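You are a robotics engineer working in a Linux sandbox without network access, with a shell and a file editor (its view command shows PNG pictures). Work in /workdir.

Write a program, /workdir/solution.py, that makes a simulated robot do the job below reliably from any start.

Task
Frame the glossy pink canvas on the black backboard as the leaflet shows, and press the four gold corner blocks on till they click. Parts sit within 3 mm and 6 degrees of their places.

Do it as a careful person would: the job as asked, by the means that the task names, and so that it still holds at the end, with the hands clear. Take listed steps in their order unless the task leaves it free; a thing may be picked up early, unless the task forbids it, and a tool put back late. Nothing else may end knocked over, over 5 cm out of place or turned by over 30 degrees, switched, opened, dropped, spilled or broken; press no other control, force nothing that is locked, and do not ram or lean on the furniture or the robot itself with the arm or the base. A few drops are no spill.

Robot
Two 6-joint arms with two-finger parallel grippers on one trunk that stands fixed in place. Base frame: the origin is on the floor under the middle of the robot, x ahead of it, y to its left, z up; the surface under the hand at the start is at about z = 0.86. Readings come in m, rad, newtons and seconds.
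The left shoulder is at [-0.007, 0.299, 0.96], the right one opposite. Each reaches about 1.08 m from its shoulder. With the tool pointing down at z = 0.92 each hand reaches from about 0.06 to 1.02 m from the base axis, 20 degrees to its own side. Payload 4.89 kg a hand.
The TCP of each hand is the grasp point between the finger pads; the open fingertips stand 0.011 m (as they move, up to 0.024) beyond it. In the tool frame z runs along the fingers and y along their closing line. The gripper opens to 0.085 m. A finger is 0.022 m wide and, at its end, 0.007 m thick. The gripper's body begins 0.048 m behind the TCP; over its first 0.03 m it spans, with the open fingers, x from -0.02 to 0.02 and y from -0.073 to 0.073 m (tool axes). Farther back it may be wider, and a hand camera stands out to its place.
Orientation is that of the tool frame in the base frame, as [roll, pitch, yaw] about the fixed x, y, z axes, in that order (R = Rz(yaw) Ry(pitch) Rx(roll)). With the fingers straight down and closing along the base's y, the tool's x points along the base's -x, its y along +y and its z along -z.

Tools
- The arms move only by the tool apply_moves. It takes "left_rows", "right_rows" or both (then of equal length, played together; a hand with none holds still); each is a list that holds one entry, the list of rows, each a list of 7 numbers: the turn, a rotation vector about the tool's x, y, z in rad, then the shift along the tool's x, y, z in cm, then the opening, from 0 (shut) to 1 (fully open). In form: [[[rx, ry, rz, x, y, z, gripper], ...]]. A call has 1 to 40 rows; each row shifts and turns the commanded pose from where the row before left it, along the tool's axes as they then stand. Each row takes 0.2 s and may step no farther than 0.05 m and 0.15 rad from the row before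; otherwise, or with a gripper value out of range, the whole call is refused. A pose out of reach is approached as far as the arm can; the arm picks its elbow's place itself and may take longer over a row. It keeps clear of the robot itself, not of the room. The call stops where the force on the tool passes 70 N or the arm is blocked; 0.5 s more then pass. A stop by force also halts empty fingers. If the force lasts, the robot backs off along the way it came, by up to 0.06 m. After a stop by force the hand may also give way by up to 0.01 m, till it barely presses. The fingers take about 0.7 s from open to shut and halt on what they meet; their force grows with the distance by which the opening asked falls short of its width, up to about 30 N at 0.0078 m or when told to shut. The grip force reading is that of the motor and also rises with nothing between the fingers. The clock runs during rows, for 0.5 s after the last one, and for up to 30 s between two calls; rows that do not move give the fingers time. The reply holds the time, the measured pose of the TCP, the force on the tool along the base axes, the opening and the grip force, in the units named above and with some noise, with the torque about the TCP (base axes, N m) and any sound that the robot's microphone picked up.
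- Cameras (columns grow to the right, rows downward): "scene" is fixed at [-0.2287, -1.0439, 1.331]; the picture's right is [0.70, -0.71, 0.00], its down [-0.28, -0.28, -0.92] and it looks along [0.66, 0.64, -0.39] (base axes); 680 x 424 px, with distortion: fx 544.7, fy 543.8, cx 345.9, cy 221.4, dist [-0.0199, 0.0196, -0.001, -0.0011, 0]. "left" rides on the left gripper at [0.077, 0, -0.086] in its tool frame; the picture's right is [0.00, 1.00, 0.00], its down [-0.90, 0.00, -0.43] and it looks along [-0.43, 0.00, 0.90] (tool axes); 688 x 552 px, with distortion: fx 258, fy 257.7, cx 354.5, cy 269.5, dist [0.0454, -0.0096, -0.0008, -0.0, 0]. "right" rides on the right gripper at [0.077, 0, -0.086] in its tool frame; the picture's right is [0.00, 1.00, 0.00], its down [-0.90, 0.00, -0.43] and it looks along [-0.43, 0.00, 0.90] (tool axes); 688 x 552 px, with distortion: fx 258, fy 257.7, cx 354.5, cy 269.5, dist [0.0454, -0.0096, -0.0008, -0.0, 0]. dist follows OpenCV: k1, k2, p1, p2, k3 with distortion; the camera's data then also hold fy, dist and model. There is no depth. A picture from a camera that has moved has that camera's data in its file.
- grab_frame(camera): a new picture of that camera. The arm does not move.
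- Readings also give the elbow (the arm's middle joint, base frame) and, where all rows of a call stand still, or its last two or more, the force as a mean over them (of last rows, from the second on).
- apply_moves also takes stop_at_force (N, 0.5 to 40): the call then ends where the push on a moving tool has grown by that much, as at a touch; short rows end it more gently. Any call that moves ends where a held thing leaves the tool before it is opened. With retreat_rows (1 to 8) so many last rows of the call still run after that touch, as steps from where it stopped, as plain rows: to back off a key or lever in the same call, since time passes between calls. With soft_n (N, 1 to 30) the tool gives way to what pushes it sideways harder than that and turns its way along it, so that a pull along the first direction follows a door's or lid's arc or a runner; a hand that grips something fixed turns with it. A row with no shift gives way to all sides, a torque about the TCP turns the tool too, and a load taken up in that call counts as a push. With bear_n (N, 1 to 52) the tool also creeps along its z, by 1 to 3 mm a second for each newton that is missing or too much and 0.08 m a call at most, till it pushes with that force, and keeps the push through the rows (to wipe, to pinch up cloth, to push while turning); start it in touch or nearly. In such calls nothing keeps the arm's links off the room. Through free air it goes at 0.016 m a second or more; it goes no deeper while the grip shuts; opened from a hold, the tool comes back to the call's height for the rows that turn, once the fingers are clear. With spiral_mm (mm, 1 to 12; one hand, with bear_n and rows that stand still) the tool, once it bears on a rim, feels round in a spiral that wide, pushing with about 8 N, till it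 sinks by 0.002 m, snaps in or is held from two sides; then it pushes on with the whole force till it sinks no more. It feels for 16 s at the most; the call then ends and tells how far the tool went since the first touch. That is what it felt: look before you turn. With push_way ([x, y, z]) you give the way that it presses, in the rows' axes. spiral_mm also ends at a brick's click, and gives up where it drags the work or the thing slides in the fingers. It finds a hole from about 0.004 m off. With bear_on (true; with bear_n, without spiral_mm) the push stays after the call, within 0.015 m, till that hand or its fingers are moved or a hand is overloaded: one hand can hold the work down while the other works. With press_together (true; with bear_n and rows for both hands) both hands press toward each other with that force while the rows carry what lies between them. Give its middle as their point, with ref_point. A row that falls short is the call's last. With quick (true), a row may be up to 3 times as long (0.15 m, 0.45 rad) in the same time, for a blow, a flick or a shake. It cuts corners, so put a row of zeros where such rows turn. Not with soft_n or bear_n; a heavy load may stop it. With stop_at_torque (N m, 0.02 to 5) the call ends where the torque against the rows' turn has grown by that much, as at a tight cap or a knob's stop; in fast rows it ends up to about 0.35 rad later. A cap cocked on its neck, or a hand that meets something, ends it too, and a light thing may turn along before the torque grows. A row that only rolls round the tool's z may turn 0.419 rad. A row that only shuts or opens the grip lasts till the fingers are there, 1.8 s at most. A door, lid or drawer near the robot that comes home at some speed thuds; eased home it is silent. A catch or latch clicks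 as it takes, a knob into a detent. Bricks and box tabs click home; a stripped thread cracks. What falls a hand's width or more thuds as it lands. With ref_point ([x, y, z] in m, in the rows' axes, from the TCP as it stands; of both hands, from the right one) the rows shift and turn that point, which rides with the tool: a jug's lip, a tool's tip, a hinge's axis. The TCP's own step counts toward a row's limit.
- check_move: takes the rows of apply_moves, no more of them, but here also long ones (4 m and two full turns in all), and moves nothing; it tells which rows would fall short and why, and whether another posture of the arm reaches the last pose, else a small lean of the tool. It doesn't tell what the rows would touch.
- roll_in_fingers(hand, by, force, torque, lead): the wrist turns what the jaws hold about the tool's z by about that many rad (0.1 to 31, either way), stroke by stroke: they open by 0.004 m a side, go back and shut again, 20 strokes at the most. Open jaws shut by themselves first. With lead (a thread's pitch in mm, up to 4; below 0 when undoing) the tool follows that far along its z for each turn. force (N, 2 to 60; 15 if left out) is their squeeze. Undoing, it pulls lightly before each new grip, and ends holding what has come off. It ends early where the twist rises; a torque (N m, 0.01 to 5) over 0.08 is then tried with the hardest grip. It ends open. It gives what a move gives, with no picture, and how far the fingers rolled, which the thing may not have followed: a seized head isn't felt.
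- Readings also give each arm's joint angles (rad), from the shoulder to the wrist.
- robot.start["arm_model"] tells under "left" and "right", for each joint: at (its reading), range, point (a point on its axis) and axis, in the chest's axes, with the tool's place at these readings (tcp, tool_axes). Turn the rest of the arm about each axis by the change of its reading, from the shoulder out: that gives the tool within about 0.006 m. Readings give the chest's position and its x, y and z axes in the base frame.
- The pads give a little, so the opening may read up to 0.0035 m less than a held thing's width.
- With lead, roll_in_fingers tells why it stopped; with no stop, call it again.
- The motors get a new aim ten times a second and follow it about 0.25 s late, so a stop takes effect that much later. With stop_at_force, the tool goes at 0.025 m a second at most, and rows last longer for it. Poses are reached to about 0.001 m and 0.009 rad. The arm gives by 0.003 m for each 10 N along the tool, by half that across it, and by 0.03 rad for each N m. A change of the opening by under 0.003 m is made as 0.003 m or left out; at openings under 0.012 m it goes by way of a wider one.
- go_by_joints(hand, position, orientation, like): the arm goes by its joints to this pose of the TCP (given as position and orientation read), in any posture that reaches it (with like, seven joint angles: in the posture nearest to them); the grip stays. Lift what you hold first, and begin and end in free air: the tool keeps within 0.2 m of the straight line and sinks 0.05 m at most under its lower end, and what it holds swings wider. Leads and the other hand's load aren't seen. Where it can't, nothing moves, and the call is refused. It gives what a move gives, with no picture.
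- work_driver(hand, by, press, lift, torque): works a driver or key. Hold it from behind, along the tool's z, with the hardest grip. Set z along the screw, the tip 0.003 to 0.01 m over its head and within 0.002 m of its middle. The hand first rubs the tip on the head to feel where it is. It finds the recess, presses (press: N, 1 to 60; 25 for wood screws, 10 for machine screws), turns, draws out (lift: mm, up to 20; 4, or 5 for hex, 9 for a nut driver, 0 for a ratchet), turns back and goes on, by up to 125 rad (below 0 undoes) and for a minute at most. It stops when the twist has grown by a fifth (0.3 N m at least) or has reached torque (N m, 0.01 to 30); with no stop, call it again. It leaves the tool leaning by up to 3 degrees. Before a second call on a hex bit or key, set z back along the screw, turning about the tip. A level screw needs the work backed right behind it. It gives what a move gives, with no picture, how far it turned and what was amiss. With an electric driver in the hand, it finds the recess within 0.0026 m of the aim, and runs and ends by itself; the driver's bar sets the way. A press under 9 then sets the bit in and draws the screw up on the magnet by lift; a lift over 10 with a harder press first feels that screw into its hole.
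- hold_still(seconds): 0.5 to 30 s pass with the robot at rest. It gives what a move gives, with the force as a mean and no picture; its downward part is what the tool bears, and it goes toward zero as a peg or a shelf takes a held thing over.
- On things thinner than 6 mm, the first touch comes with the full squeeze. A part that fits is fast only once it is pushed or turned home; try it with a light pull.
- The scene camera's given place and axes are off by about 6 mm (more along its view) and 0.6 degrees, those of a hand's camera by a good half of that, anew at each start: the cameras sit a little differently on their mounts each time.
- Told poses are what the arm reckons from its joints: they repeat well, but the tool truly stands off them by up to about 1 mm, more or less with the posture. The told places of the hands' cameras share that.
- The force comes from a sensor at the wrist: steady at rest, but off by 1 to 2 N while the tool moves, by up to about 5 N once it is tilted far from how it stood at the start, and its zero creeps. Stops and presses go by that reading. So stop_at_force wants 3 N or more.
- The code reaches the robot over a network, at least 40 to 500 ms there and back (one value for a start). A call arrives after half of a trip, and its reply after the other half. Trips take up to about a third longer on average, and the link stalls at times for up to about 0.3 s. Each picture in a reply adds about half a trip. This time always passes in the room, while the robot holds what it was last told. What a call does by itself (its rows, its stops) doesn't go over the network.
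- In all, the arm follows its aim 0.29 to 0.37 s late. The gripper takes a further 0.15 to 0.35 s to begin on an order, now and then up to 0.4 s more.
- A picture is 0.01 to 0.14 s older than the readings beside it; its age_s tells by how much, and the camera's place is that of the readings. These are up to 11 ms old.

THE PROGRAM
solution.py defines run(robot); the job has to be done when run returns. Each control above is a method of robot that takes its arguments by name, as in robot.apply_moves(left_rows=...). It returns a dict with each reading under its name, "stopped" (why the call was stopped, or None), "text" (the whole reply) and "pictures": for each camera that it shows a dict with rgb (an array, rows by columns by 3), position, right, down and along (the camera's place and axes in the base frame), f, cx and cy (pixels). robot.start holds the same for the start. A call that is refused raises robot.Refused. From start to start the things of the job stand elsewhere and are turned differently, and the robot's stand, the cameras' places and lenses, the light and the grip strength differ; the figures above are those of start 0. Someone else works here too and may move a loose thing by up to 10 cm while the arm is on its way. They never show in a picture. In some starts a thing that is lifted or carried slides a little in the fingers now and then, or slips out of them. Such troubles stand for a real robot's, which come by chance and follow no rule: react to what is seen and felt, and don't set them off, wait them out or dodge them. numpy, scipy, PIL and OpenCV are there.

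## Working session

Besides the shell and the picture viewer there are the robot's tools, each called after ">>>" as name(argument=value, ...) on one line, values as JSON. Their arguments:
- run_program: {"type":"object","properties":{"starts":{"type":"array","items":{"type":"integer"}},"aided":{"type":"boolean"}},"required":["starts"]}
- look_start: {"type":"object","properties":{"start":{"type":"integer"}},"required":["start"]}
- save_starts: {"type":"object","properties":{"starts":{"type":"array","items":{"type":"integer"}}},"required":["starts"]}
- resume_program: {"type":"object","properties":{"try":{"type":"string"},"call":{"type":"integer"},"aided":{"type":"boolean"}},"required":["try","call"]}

Start 0 reads:
clock: 0.0
left_position: [0.4732, 0.0388, 1.1617]
left_orientation: [-3.14, 0.0, -3.14]
left_wrist_force: [0.0, 0.0, 0.0]
left_torque: [0.0, 0.0, 0.0]
left_opening: 0.0852
left_grip_force: 0.0
left_joint angles: [0.504, 0.129, 0.0, 1.384, 1.515, 1.569, 0.506]
left_elbow: [0.1041, 0.388, 1.381]
right_position: [0.4708, -0.4504, 1.1516]
right_orientation: [3.14, -0.002, 3.142]
right_wrist_force: [0.0, 0.0, 0.0]
right_torque: [0.0, 0.0, 0.0]
right_opening: 0.0852
right_grip_force: 0.0
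right_joint angles: [-0.407, -0.243, 0.0, 1.759, 1.515, 1.571, -0.407]
right_elbow: [-0.031, -0.3729, 1.3731]
chest position: [-0.0, -0.0001, 0.9603]
chest axes: [[1.0, 0.0004, 0.0], [-0.0004, 1.0, 0.0], [0.0, 0.0, 1.0]]
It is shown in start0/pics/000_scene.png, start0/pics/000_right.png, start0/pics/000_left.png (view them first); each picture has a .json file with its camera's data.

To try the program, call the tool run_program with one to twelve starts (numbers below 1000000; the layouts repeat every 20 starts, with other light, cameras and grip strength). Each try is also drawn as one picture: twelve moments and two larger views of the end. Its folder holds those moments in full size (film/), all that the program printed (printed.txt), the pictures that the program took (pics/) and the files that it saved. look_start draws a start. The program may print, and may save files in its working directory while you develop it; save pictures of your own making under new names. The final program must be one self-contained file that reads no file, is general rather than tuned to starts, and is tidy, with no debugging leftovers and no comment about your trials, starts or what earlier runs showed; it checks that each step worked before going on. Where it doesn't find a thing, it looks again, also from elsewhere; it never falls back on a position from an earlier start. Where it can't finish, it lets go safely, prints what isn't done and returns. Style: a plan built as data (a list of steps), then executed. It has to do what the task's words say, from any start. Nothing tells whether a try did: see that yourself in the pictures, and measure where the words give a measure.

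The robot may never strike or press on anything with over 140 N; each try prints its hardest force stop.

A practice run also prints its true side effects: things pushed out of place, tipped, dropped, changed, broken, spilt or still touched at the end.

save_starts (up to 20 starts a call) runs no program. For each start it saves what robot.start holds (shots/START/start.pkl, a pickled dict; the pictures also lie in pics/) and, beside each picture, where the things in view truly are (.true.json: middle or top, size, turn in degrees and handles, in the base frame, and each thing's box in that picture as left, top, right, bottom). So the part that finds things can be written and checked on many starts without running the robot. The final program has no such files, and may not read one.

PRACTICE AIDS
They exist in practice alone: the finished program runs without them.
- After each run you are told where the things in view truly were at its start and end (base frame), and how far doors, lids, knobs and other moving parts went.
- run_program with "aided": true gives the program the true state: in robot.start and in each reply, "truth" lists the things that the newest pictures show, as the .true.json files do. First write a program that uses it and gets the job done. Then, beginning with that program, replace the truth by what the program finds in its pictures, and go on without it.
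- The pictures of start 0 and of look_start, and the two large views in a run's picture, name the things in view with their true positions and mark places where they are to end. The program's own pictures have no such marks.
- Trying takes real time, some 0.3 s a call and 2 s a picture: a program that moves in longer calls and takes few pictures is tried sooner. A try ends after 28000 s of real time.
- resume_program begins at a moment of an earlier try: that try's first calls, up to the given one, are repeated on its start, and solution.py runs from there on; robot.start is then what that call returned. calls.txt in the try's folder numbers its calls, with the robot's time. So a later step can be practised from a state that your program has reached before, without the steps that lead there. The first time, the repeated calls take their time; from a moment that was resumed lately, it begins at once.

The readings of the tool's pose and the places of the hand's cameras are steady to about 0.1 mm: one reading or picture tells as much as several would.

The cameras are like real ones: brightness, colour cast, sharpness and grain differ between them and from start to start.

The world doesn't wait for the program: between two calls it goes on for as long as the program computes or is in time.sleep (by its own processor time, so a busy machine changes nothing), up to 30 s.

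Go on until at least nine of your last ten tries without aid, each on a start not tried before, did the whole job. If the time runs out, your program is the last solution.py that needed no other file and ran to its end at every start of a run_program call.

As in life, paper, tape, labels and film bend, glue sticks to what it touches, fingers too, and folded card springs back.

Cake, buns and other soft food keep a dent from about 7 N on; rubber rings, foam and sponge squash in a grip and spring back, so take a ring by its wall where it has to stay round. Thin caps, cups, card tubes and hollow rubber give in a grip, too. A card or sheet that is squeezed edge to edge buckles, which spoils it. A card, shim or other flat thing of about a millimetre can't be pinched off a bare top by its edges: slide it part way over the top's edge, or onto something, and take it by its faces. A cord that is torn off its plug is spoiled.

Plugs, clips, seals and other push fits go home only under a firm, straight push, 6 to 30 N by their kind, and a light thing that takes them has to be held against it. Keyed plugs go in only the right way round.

```bash
cd /workdir; ls -laR . | head -50; cat start0/pics/*.json; nproc; free -g; python3 -c "import cv2, scipy, numpy; print(cv2.__version__, scipy.__version__, numpy.__version__)"
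```

```text
.:
total 16
drwxr-xr-x  4 agent agent 4096 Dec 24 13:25 .
drwxr-xr-x 22 root  root  4096 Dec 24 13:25 ..
drwxr-xr-x  2 agent agent 4096 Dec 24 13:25 pics
drwxr-xr-x  3 agent agent 4096 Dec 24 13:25 start0

./pics:
total 8
drwxr-xr-x 2 agent agent 4096 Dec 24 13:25 .
drwxr-xr-x 4 agent agent 4096 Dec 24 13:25 ..

./start0:
total 12
drwxr-xr-x 3 agent agent 4096 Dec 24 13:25 .
drwxr-xr-x 4 agent agent 4096 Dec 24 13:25 ..
drwxr-xr-x 2 agent agent 4096 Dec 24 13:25 pics

./start0/pics:
total 1652
drwxr-xr-x 2 agent agent   4096 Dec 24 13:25 .
drwxr-xr-x 3 agent agent   4096 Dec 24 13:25 ..
-rw-r--r-- 1 agent agent    260 Jan  1  1970 000_left.json
-rw-r--r-- 1 agent agent 580169 Jan  1  1970 000_left.png
-rw-r--r-- 1 agent agent    273 Jan  1  1970 000_right.json
-rw-r--r-- 1 agent agent 620398 Jan  1  1970 000_right.png
-rw-r--r-- 1 agent agent    278 Jan  1  1970 000_scene.json
-rw-r--r-- 1 agent agent 463491 Jan  1  1970 000_scene.png
{"position": [0.396, 0.0379, 1.247], "right": [-0.0, 1.0, -0.0], "down": [0.9031, 0.0, 0.4293], "along": [0.4293, -0.0, -0.9031], "f": 258.0, "cx": 354.5, "cy": 269.5, "fy": 257.7, "dist": [0.0454, -0.0096, -0.0008, -0.0, 0], "model": "radial", "age_s": 0.075}{"position": [0.3935, -0.4502, 1.2372], "right": [0.0006, 1.0, 0.0023], "down": [0.9035, -0.0016, 0.4285], "along": [0.4285, 0.0018, -0.9035], "f": 258.0, "cx": 354.5, "cy": 269.5, "fy": 257.7, "dist": [0.0454, -0.0096, -0.0008, -0.0, 0], "model": "radial", "age_s": 0.089}{"position": [-0.2287, -1.0439, 1.331], "right": [0.7011, -0.7131, 0.0], "down": [-0.2805, -0.2758, -0.9194], "along": [0.6556, 0.6446, -0.3933], "f": 544.7, "cx": 345.9, "cy": 221.4, "fy": 543.8, "dist": [-0.0199, 0.0196, -0.001, -0.0011, 0], "model": "radial", "age_s": 0.091}2
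               total        used        free      shared  buff/cache   available
Mem:               3           0           3           0           0           3
Swap:              0           0           0
4.12.0 1.16.1 2.3.5
```

View /workdir/start0/pics/000_scene.png

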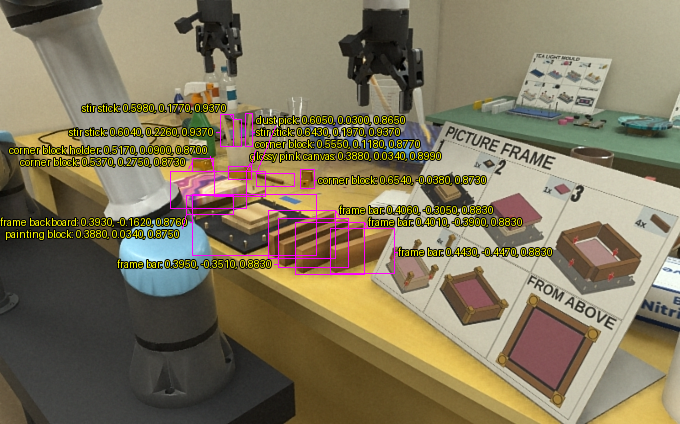

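View /workdir/start0/pics/000_right.png

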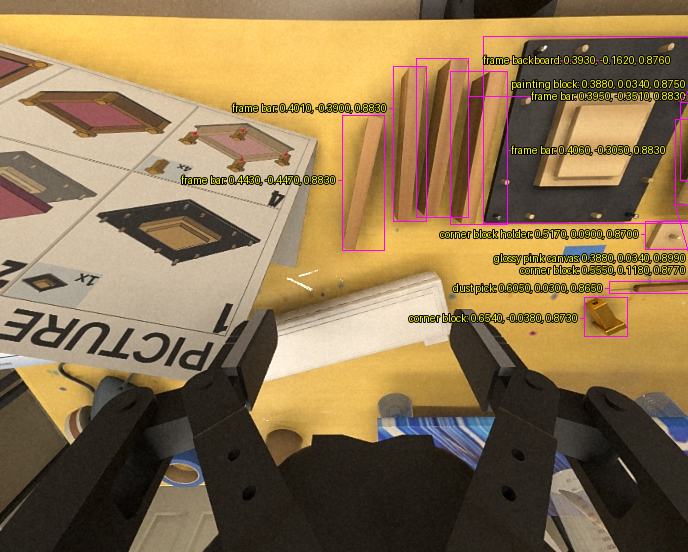

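View /workdir/start0/pics/000_left.png

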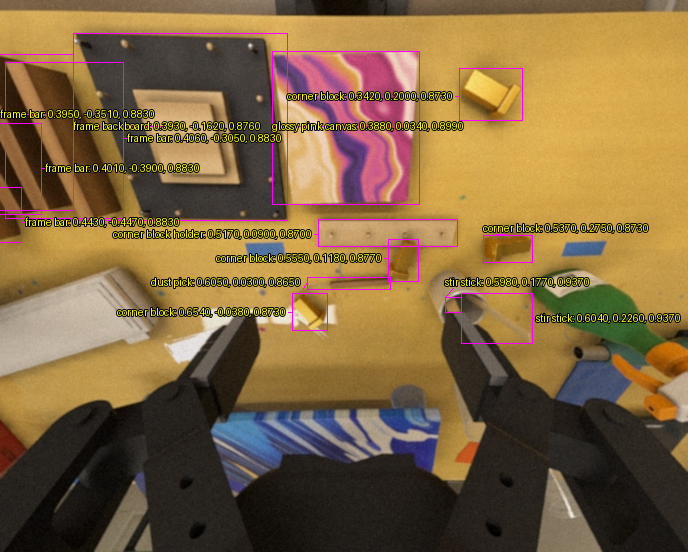

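>>> save_starts(starts=[0,1,2,3,4,5,6,7,8,9,10,11,12,13,14,15,16,17,18,19])

```text
shots/0: start.pkl, pics/000_scene.true.json, pics/000_right.true.json, pics/000_left.true.json
shots/1: start.pkl, pics/000_scene.true.json, pics/000_right.true.json, pics/000_left.true.json
shots/2: start.pkl, pics/000_scene.true.json, pics/000_right.true.json, pics/000_left.true.json
shots/3: start.pkl, pics/000_scene.true.json, pics/000_right.true.json, pics/000_left.true.json
shots/4: start.pkl, pics/000_scene.true.json, pics/000_right.true.json, pics/000_left.true.json
shots/5: start.pkl, pics/000_scene.true.json, pics/000_right.true.json, pics/000_left.true.json
shots/6: start.pkl, pics/000_scene.true.json, pics/000_right.true.json, pics/000_left.true.json
shots/7: start.pkl, pics/000_scene.true.json, pics/000_right.true.json, pics/000_left.true.json
shots/8: start.pkl, pics/000_scene.true.json, pics/000_right.true.json, pics/000_left.true.json
shots/9: start.pkl, pics/000_scene.true.json, pics/000_right.true.json, pics/000_left.true.json
shots/10: start.pkl, pics/000_scene.true.json, pics/000_right.true.json, pics/000_left.true.json
shots/11: start.pkl, pics/000_scene.true.json, pics/000_right.true.json, pics/000_left.true.json
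shots/12: start.pkl, pics/000_scene.true.json, pics/000_right.true.json, pics/000_left.true.json
shots/13: start.pkl, pics/000_scene.true.json, pics/000_right.true.json, pics/000_left.true.json
shots/14: start.pkl, pics/000_scene.true.json, pics/000_right.true.json, pics/000_left.true.json
shots/15: start.pkl, pics/000_scene.true.json, pics/000_right.true.json, pics/000_left.true.json
shots/16: start.pkl, pics/000_scene.true.json, pics/000_right.true.json, pics/000_left.true.json
shots/17: start.pkl, pics/000_scene.true.json, pics/000_right.true.json, pics/000_left.true.json
shots/18: start.pkl, pics/000_scene.true.json, pics/000_right.true.json, pics/000_left.true.json
shots/19: start.pkl, pics/000_scene.true.json, pics/000_right.true.json, pics/000_left.true.json
```

```bash
cd /workdir; ls shots/0 shots/0/pics; cat shots/0/pics/000_left.true.json; echo; cat shots/0/pics/000_scene.true.json; echo; python3 -c "
import pickle
s=pickle.load(open('shots/0/start.pkl','rb'))
for k,v in s.items():
    if k=='pictures':
        for c,p in v.items(): print(c,{kk:(vv if kk!='rgb' else vv.shape) for kk,vv in p.items()})
    else: print(k,v)
"
```

```text
shots/0:
pics
start.pkl

shots/0/pics:
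000_left.json
000_left.png
000_left.true.json
000_right.json
000_right.png
000_right.true.json
000_scene.json
000_scene.png
000_scene.true.json
{"time_s": 0.0, "things": [{"name": "frame backboard", "centre": [0.393, -0.162, 0.876], "size": [0.204, 0.204, 0.033], "yaw": -90.0, "tilt": 0, "foot_top_z": [0.86, 0.893], "box": [73, 33, 287, 220]}, {"name": "glossy pink canvas", "centre": [0.388, 0.034, 0.899], "size": [0.15, 0.15, 0.018], "yaw": -89.0, "tilt": 0, "foot_top_z": [0.89, 0.908], "box": [272, 51, 419, 204]}, {"name": "frame bar", "centre": [0.406, -0.305, 0.883], "size": [0.161, 0.018, 0.046], "yaw": 0.0, "tilt": 0, "foot_top_z": [0.86, 0.906], "box": [5, 62, 123, 218]}, {"name": "frame bar", "centre": [0.395, -0.351, 0.883], "size": [0.161, 0.018, 0.046], "yaw": -3.0, "tilt": 0, "foot_top_z": [0.86, 0.906], "box": [-9, 54, 73, 210]}, {"name": "frame bar", "centre": [0.401, -0.39, 0.883], "size": [0.161, 0.018, 0.046], "yaw": 0.0, "tilt": 0, "foot_top_z": [0.86, 0.906], "box": [-9, 123, 41, 214]}, {"name": "frame bar", "centre": [0.443, -0.447, 0.883], "size": [0.161, 0.018, 0.046], "yaw": -12.0, "tilt": 0, "foot_top_z": [0.86, 0.906], "box": [-8, 187, 21, 242]}, {"name": "corner block", "centre": [0.555, 0.118, 0.877], "size": [0.03, 0.03, 0.057], "yaw": -15.0, "tilt": 94, "foot_top_z": [0.86, 0.894], "box": [388, 239, 418, 281]}, {"name": "corner block", "centre": [0.537, 0.275, 0.873], "size": [0.03, 0.03, 0.057], "yaw": 98.0, "tilt": 84, "foot_top_z": [0.855, 0.891], "box": [483, 235, 532, 262]}, {"name": "corner block", "centre": [0.342, 0.2, 0.873], "size": [0.03, 0.03, 0.057], "yaw": -116.0, "tilt": 84, "foot_top_z": [0.855, 0.891], "box": [459, 68, 522, 120]}, {"name": "corner block", "centre": [0.654, -0.038, 0.873], "size": [0.03, 0.03, 0.057], "yaw": -141.0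, "tilt": 84, "foot_top_z": [0.855, 0.891], "box": [292, 293, 327, 330]}, {"name": "stir stick", "centre": [0.598, 0.177, 0.937], "size": [0.016, 0.003, 0.15], "yaw": -35.0, "tilt": 14, "foot_top_z": [0.864, 1.01], "box": [445, 297, 461, 312]}, {"name": "painting block", "centre": [0.388, 0.034, 0.875], "size": [0.1, 0.1, 0.03], "yaw": -89.0, "tilt": 0, "foot_top_z": [0.86, 0.89]}, {"name": "corner block holder", "centre": [0.517, 0.09, 0.87], "size": [0.208, 0.04, 0.02], "yaw": -90.0, "tilt": 0, "foot_top_z": [0.86, 0.88], "box": [318, 219, 457, 246]}, {"name": "stir stick", "centre": [0.604, 0.226, 0.937], "size": [0.016, 0.003, 0.15], "yaw": -157.0, "tilt": 13, "foot_top_z": [0.864, 1.011], "box": [461, 293, 532, 343]}, {"name": "stir stick", "centre": [0.643, 0.197, 0.937], "size": [0.016, 0.003, 0.15], "yaw": 82.0, "tilt": 14, "foot_top_z": [0.864, 1.011]}, {"name": "dust pick", "centre": [0.605, 0.03, 0.865], "size": [0.011, 0.011, 0.14], "yaw": 94.0, "tilt": 90, "foot_top_z": [0.86, 0.871], "box": [307, 277, 390, 289]}]}
{"time_s": 0.0, "things": [{"name": "frame backboard", "centre": [0.393, -0.162, 0.876], "size": [0.204, 0.204, 0.033], "yaw": -90.0, "tilt": 0, "foot_top_z": [0.86, 0.893], "box": [192, 194, 316, 255]}, {"name": "glossy pink canvas", "centre": [0.388, 0.034, 0.899], "size": [0.15, 0.15, 0.018], "yaw": -89.0, "tilt": 0, "foot_top_z": [0.89, 0.908], "box": [170, 171, 246, 208]}, {"name": "frame bar", "centre": [0.406, -0.305, 0.883], "size": [0.161, 0.018, 0.046], "yaw": 0.0, "tilt": 0, "foot_top_z": [0.86, 0.906], "box": [268, 210, 335, 258]}, {"name": "frame bar", "centre": [0.395, -0.351, 0.883], "size": [0.161, 0.018, 0.046], "yaw": -3.0, "tilt": 0, "foot_top_z": [0.86, 0.906], "box": [278, 218, 348, 267]}, {"name": "frame bar", "centre": [0.401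, -0.39, 0.883], "size": [0.161, 0.018, 0.046], "yaw": 0.0, "tilt": 0, "foot_top_z": [0.86, 0.906], "box": [295, 222, 364, 274]}, {"name": "frame bar", "centre": [0.443, -0.447, 0.883], "size": [0.161, 0.018, 0.046], "yaw": -12.0, "tilt": 0, "foot_top_z": [0.86, 0.906], "box": [330, 228, 394, 273]}, {"name": "corner block", "centre": [0.555, 0.118, 0.877], "size": [0.03, 0.03, 0.057], "yaw": -15.0, "tilt": 94, "foot_top_z": [0.86, 0.894], "box": [228, 166, 251, 179]}, {"name": "corner block", "centre": [0.537, 0.275, 0.873], "size": [0.03, 0.03, 0.057], "yaw": 98.0, "tilt": 84, "foot_top_z": [0.855, 0.891], "box": [192, 158, 213, 171]}, {"name": "corner block", "centre": [0.342, 0.2, 0.873], "size": [0.03, 0.03, 0.057], "yaw": -116.0, "tilt": 84, "foot_top_z": [0.855, 0.891]}, {"name": "corner block", "centre": [0.654, -0.038, 0.873], "size": [0.03, 0.03, 0.057], "yaw": -141.0, "tilt": 84, "foot_top_z": [0.855, 0.891], "box": [300, 169, 314, 188]}, {"name": "stir stick", "centre": [0.598, 0.177, 0.937], "size": [0.016, 0.003, 0.15], "yaw": -35.0, "tilt": 14, "foot_top_z": [0.864, 1.01], "box": [233, 119, 241, 146]}, {"name": "painting block", "centre": [0.388, 0.034, 0.875], "size": [0.1, 0.1, 0.03], "yaw": -89.0, "tilt": 0, "foot_top_z": [0.86, 0.89], "box": [186, 195, 233, 214]}, {"name": "corner block holder", "centre": [0.517, 0.09, 0.87], "size": [0.208, 0.04, 0.02], "yaw": -90.0, "tilt": 0, "foot_top_z": [0.86, 0.88], "box": [214, 171, 265, 196]}, {"name": "stir stick", "centre": [0.604, 0.226, 0.937], "size": [0.016, 0.003, 0.15], "yaw": -157.0, "tilt": 13, "foot_top_z": [0.864, 1.011], "box": [220, 114, 233, 146]}, {"name": "stir stick", "centre": [0.643, 0.197, 0.937], "size": [0.016, 0.003, 0.15], "yaw": 82.0, "tilt": 14, "foot_top_z": [0.864, 1.011], "box": [245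, 113, 252, 146]}, {"name": "dust pick", "centre": [0.605, 0.03, 0.865], "size": [0.011, 0.011, 0.14], "yaw": 94.0, "tilt": 90, "foot_top_z": [0.86, 0.871], "box": [256, 173, 294, 186]}]}
stopped None
text clock: 0.0
left_position: [0.4732, 0.0388, 1.1617]
left_orientation: [-3.14, 0.0, -3.14]
left_wrist_force: [0.0, 0.0, 0.0]
left_torque: [0.0, 0.0, 0.0]
left_opening: 0.0852
left_grip_force: 0.0
left_joint angles: [0.504, 0.129, 0.0, 1.384, 1.515, 1.569, 0.506]
left_elbow: [0.1041, 0.388, 1.381]
right_position: [0.4708, -0.4504, 1.1516]
right_orientation: [3.14, -0.002, 3.142]
right_wrist_force: [0.0, 0.0, 0.0]
right_torque: [0.0, 0.0, 0.0]
right_opening: 0.0852
right_grip_force: 0.0
right_joint angles: [-0.407, -0.243, 0.0, 1.759, 1.515, 1.571, -0.407]
right_elbow: [-0.031, -0.3729, 1.3731]
chest position: [-0.0, -0.0001, 0.9603]
chest axes: [[1.0, 0.0004, 0.0], [-0.0004, 1.0, 0.0], [0.0, 0.0, 1.0]]
clock 0.0
left_position [0.4732, 0.0388, 1.1617]
left_orientation [-3.14, 0.0, -3.14]
left_wrist_force [0.0, 0.0, 0.0]
left_torque [0.0, 0.0, 0.0]
left_opening 0.0852
left_grip_force 0.0
left_joint angles [0.504, 0.129, 0.0, 1.384, 1.515, 1.569, 0.506]
left_elbow [0.1041, 0.388, 1.381]
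right_position [0.4708, -0.4504, 1.1516]
right_orientation [3.14, -0.002, 3.142]
right_wrist_force [0.0, 0.0, 0.0]
right_torque [0.0, 0.0, 0.0]
right_opening 0.0852
right_grip_force 0.0
right_joint angles [-0.407, -0.243, 0.0, 1.759, 1.515, 1.571, -0.407]
right_elbow [-0.031, -0.3729, 1.3731]
chest position [-0.0, -0.0001, 0.9603]
chest axes [[1.0, 0.0004, 0.0], [-0.0004, 1.0, 0.0], [0.0, 0.0, 1.0]]
scene {'position': array([-0.2287, -1.0439,  1.331 ]), 'right': array([ 0.7011, -0.7131,  0.    ]), 'down': array([-0.2805, -0.2758, -0.9194]), 'along': array([ 0.6556,  0.6446, -0.3933]), 'f': 544.7, 'cx': 345.9, 'cy': 221.4, 'fy': 543.8, 'dist': array([-0.0199,  0.0196, -0.001 , -0.0011,  0.    ]), 'model': 'radial', 'age_s': 0.091, 'rgb': (424, 680, 3)}
right {'position': array([ 0.3935, -0.4502,  1.2372]), 'right': array([6.0e-04, 1.0e+00, 2.3e-03]), 'down': array([ 0.9035, -0.0016,  0.4285]), 'along': array([ 0.4285,  0.0018, -0.9035]), 'f': 258.0, 'cx': 354.5, 'cy': 269.5, 'fy': 257.7, 'dist': array([ 0.0454, -0.0096, -0.0008, -0.    ,  0.    ]), 'model': 'radial', 'age_s': 0.089, 'rgb': (552, 688, 3)}
left {'position': array([0.396 , 0.0379, 1.247 ]), 'right': array([-0.,  1., -0.]), 'down': array([0.9031, 0.    , 0.4293]), 'along': array([ 0.4293, -0.    , -0.9031]), 'f': 258.0, 'cx': 354.5, 'cy': 269.5, 'fy': 257.7, 'dist': array([ 0.0454, -0.0096, -0.0008, -0.    ,  0.    ]), 'model': 'radial', 'age_s': 0.075, 'rgb': (552, 688, 3)}
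arm_model {'left': {'at': [0.50423, 0.12898, 0.0, 1.38474, 1.51407, 1.56975, 0.50527], 'range': [[-2.96706, 2.96706], [-1.65806, 1.95477], [0.0, 0.0], [0.03491, 2.86234], [-1.15192, 4.76475], [-2.96706, 2.96706], [-3.05433, 3.05433]], 'point': [[0.06, 0.42, 0.0], [-0.0067, 0.2992, 0.0], [-0.0067, 0.2992, 0.0], [0.1045, 0.3875, 0.4215], [0.4472, 0.1984, 0.4438], [0.3858, 0.0872, 0.4438], [0.4734, 0.0388, 0.3439]], 'axis': [[0.0, 0.0, -1.0], [0.4831, 0.8756, 0.0], [0.0, 0.0, 0.0], [0.4831, 0.8756, 0.0], [-0.4831, -0.8756, 0.0], [0.8756, -0.4831, 0.0004], [0.0001, 0.0011, 1.0]], 'slides': [False, False, False, False, False, False, False], 'tcp': [0.4733, 0.0386, 0.2018], 'tool_axes': [[-1.0, -0.0012, 0.0001], [-0.0012, 1.0, -0.0011], [-0.0001, -0.0011, -1.0]]}, 'right': {'at': [-0.40614, -0.24208, 0.0, 1.75894, 1.51547, 1.5701, -0.40631], 'range': [[-2.96706, 2.96706], [-1.65806, 1.95477], [0.0, 0.0], [0.03491, 2.86234], [-1.15192, 4.76475], [-2.96706, 2.96706], [-3.05433, 3.05433]], 'point': [[0.06, -0.42, 0.0], [0.1145, -0.2932, 0.0], [0.1145, -0.2932, 0.0], [-0.0309, -0.3733, 0.4126], [0.3287, -0.5279, 0.4337], [0.3789, -0.4113, 0.4337], [0.4707, -0.4507, 0.3336]], 'axis': [[0.0, 0.0, 1.0], [0.395, 0.9187, 0.0], [0.0, 0.0, 0.0], [0.395, 0.9187, 0.0], [-0.395, -0.9187, 0.0], [-0.9187, 0.395, 0.0014], [-0.001, 0.0011, -1.0]], 'slides': [False, False, False, False, False, False, False], 'tcp': [0.4705, -0.4505, 0.1915], 'tool_axes': [[-1.0, -0.0003, 0.001], [-0.0003, 1.0, 0.0011], [-0.001, 0.0011, -1.0]]}}
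```

View /workdir/shots/0/pics/000_scene.png

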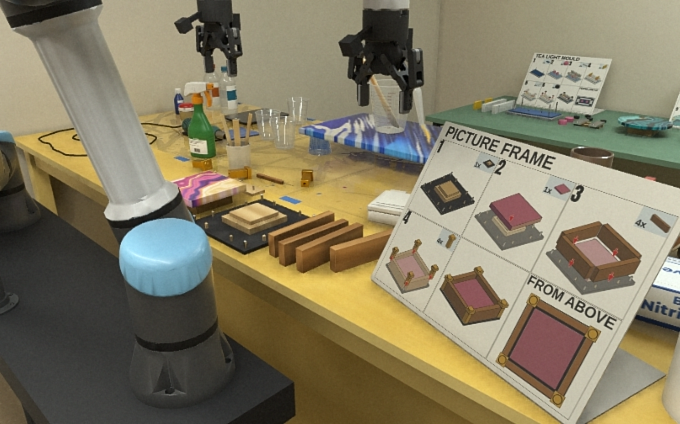

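```bash
cd /workdir; mkdir -p v; cat > /tmp/z.py <<'E'
import cv2,numpy as np
im=cv2.imread('shots/0/pics/000_scene.png')
cv2.imwrite('v/leaf.png',cv2.resize(im[115:424,365:680],None,fx=4,fy=4,interpolation=cv2.INTER_CUBIC))
for g in range(5):
    rows=[]
    for s in range(g*4,g*4+4):
        ims=[cv2.imread(f'shots/{s}/pics/000_{c}.png') for c in('scene','right','left')]
        ims=[cv2.resize(i[:424] if k else i,(640,400)) for k,i in enumerate(ims)]
        r=np.hstack(ims); cv2.putText(r,str(s),(5,30),0,1,(0,0,255),2); rows.append(r)
    cv2.imwrite(f'v/g{g}.jpg',np.vstack(rows),[cv2.IMWRITE_JPEG_QUALITY,88])
E
python3 /tmp/z.py
python3 - <<'E'
import json,pickle
for s in range(20):
    th={}
    for c in('scene','left','right'):
        for t in json.load(open(f'/workdir/shots/{s}/pics/000_{c}.true.json'))['things']:
            th[(t['name'],tuple(t['centre']))]=t
    st=pickle.load(open(f'/workdir/shots/{s}/start.pkl','rb'))
    print('==',s,st['left_position'],st['right_position'],st['pictures']['scene']['position'])
    for k in sorted(th):
        t=th[k]
        if t['name'] in('stir stick','dust pick'): continue
        print('  ',t['name'],t['centre'],t['size'],t['yaw'],t['tilt'])
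E
```

```text
== 0 [0.4732, 0.0388, 1.1617] [0.4708, -0.4504, 1.1516] [-0.2287 -1.0439  1.331 ]
   corner block [0.342, 0.2, 0.873] [0.03, 0.03, 0.057] -116.0 84
   corner block [0.537, 0.275, 0.873] [0.03, 0.03, 0.057] 98.0 84
   corner block [0.555, 0.118, 0.877] [0.03, 0.03, 0.057] -15.0 94
   corner block [0.654, -0.038, 0.873] [0.03, 0.03, 0.057] -141.0 84
   corner block holder [0.517, 0.09, 0.87] [0.208, 0.04, 0.02] -90.0 0
   frame backboard [0.393, -0.162, 0.876] [0.204, 0.204, 0.033] -90.0 0
   frame bar [0.395, -0.351, 0.883] [0.161, 0.018, 0.046] -3.0 0
   frame bar [0.401, -0.39, 0.883] [0.161, 0.018, 0.046] 0.0 0
   frame bar [0.406, -0.305, 0.883] [0.161, 0.018, 0.046] 0.0 0
   frame bar [0.443, -0.447, 0.883] [0.161, 0.018, 0.046] -12.0 0
   glossy pink canvas [0.388, 0.034, 0.899] [0.15, 0.15, 0.018] -89.0 0
   painting block [0.388, 0.034, 0.875] [0.1, 0.1, 0.03] -89.0 0
== 1 [0.5066, 0.2395, 1.15] [0.5533, -0.2284, 1.1085] [-0.2389 -0.5514  2.1886]Traceback (most recent call last):
  File "<stdin>", line 12, in <module>
KeyError: 'size'
```

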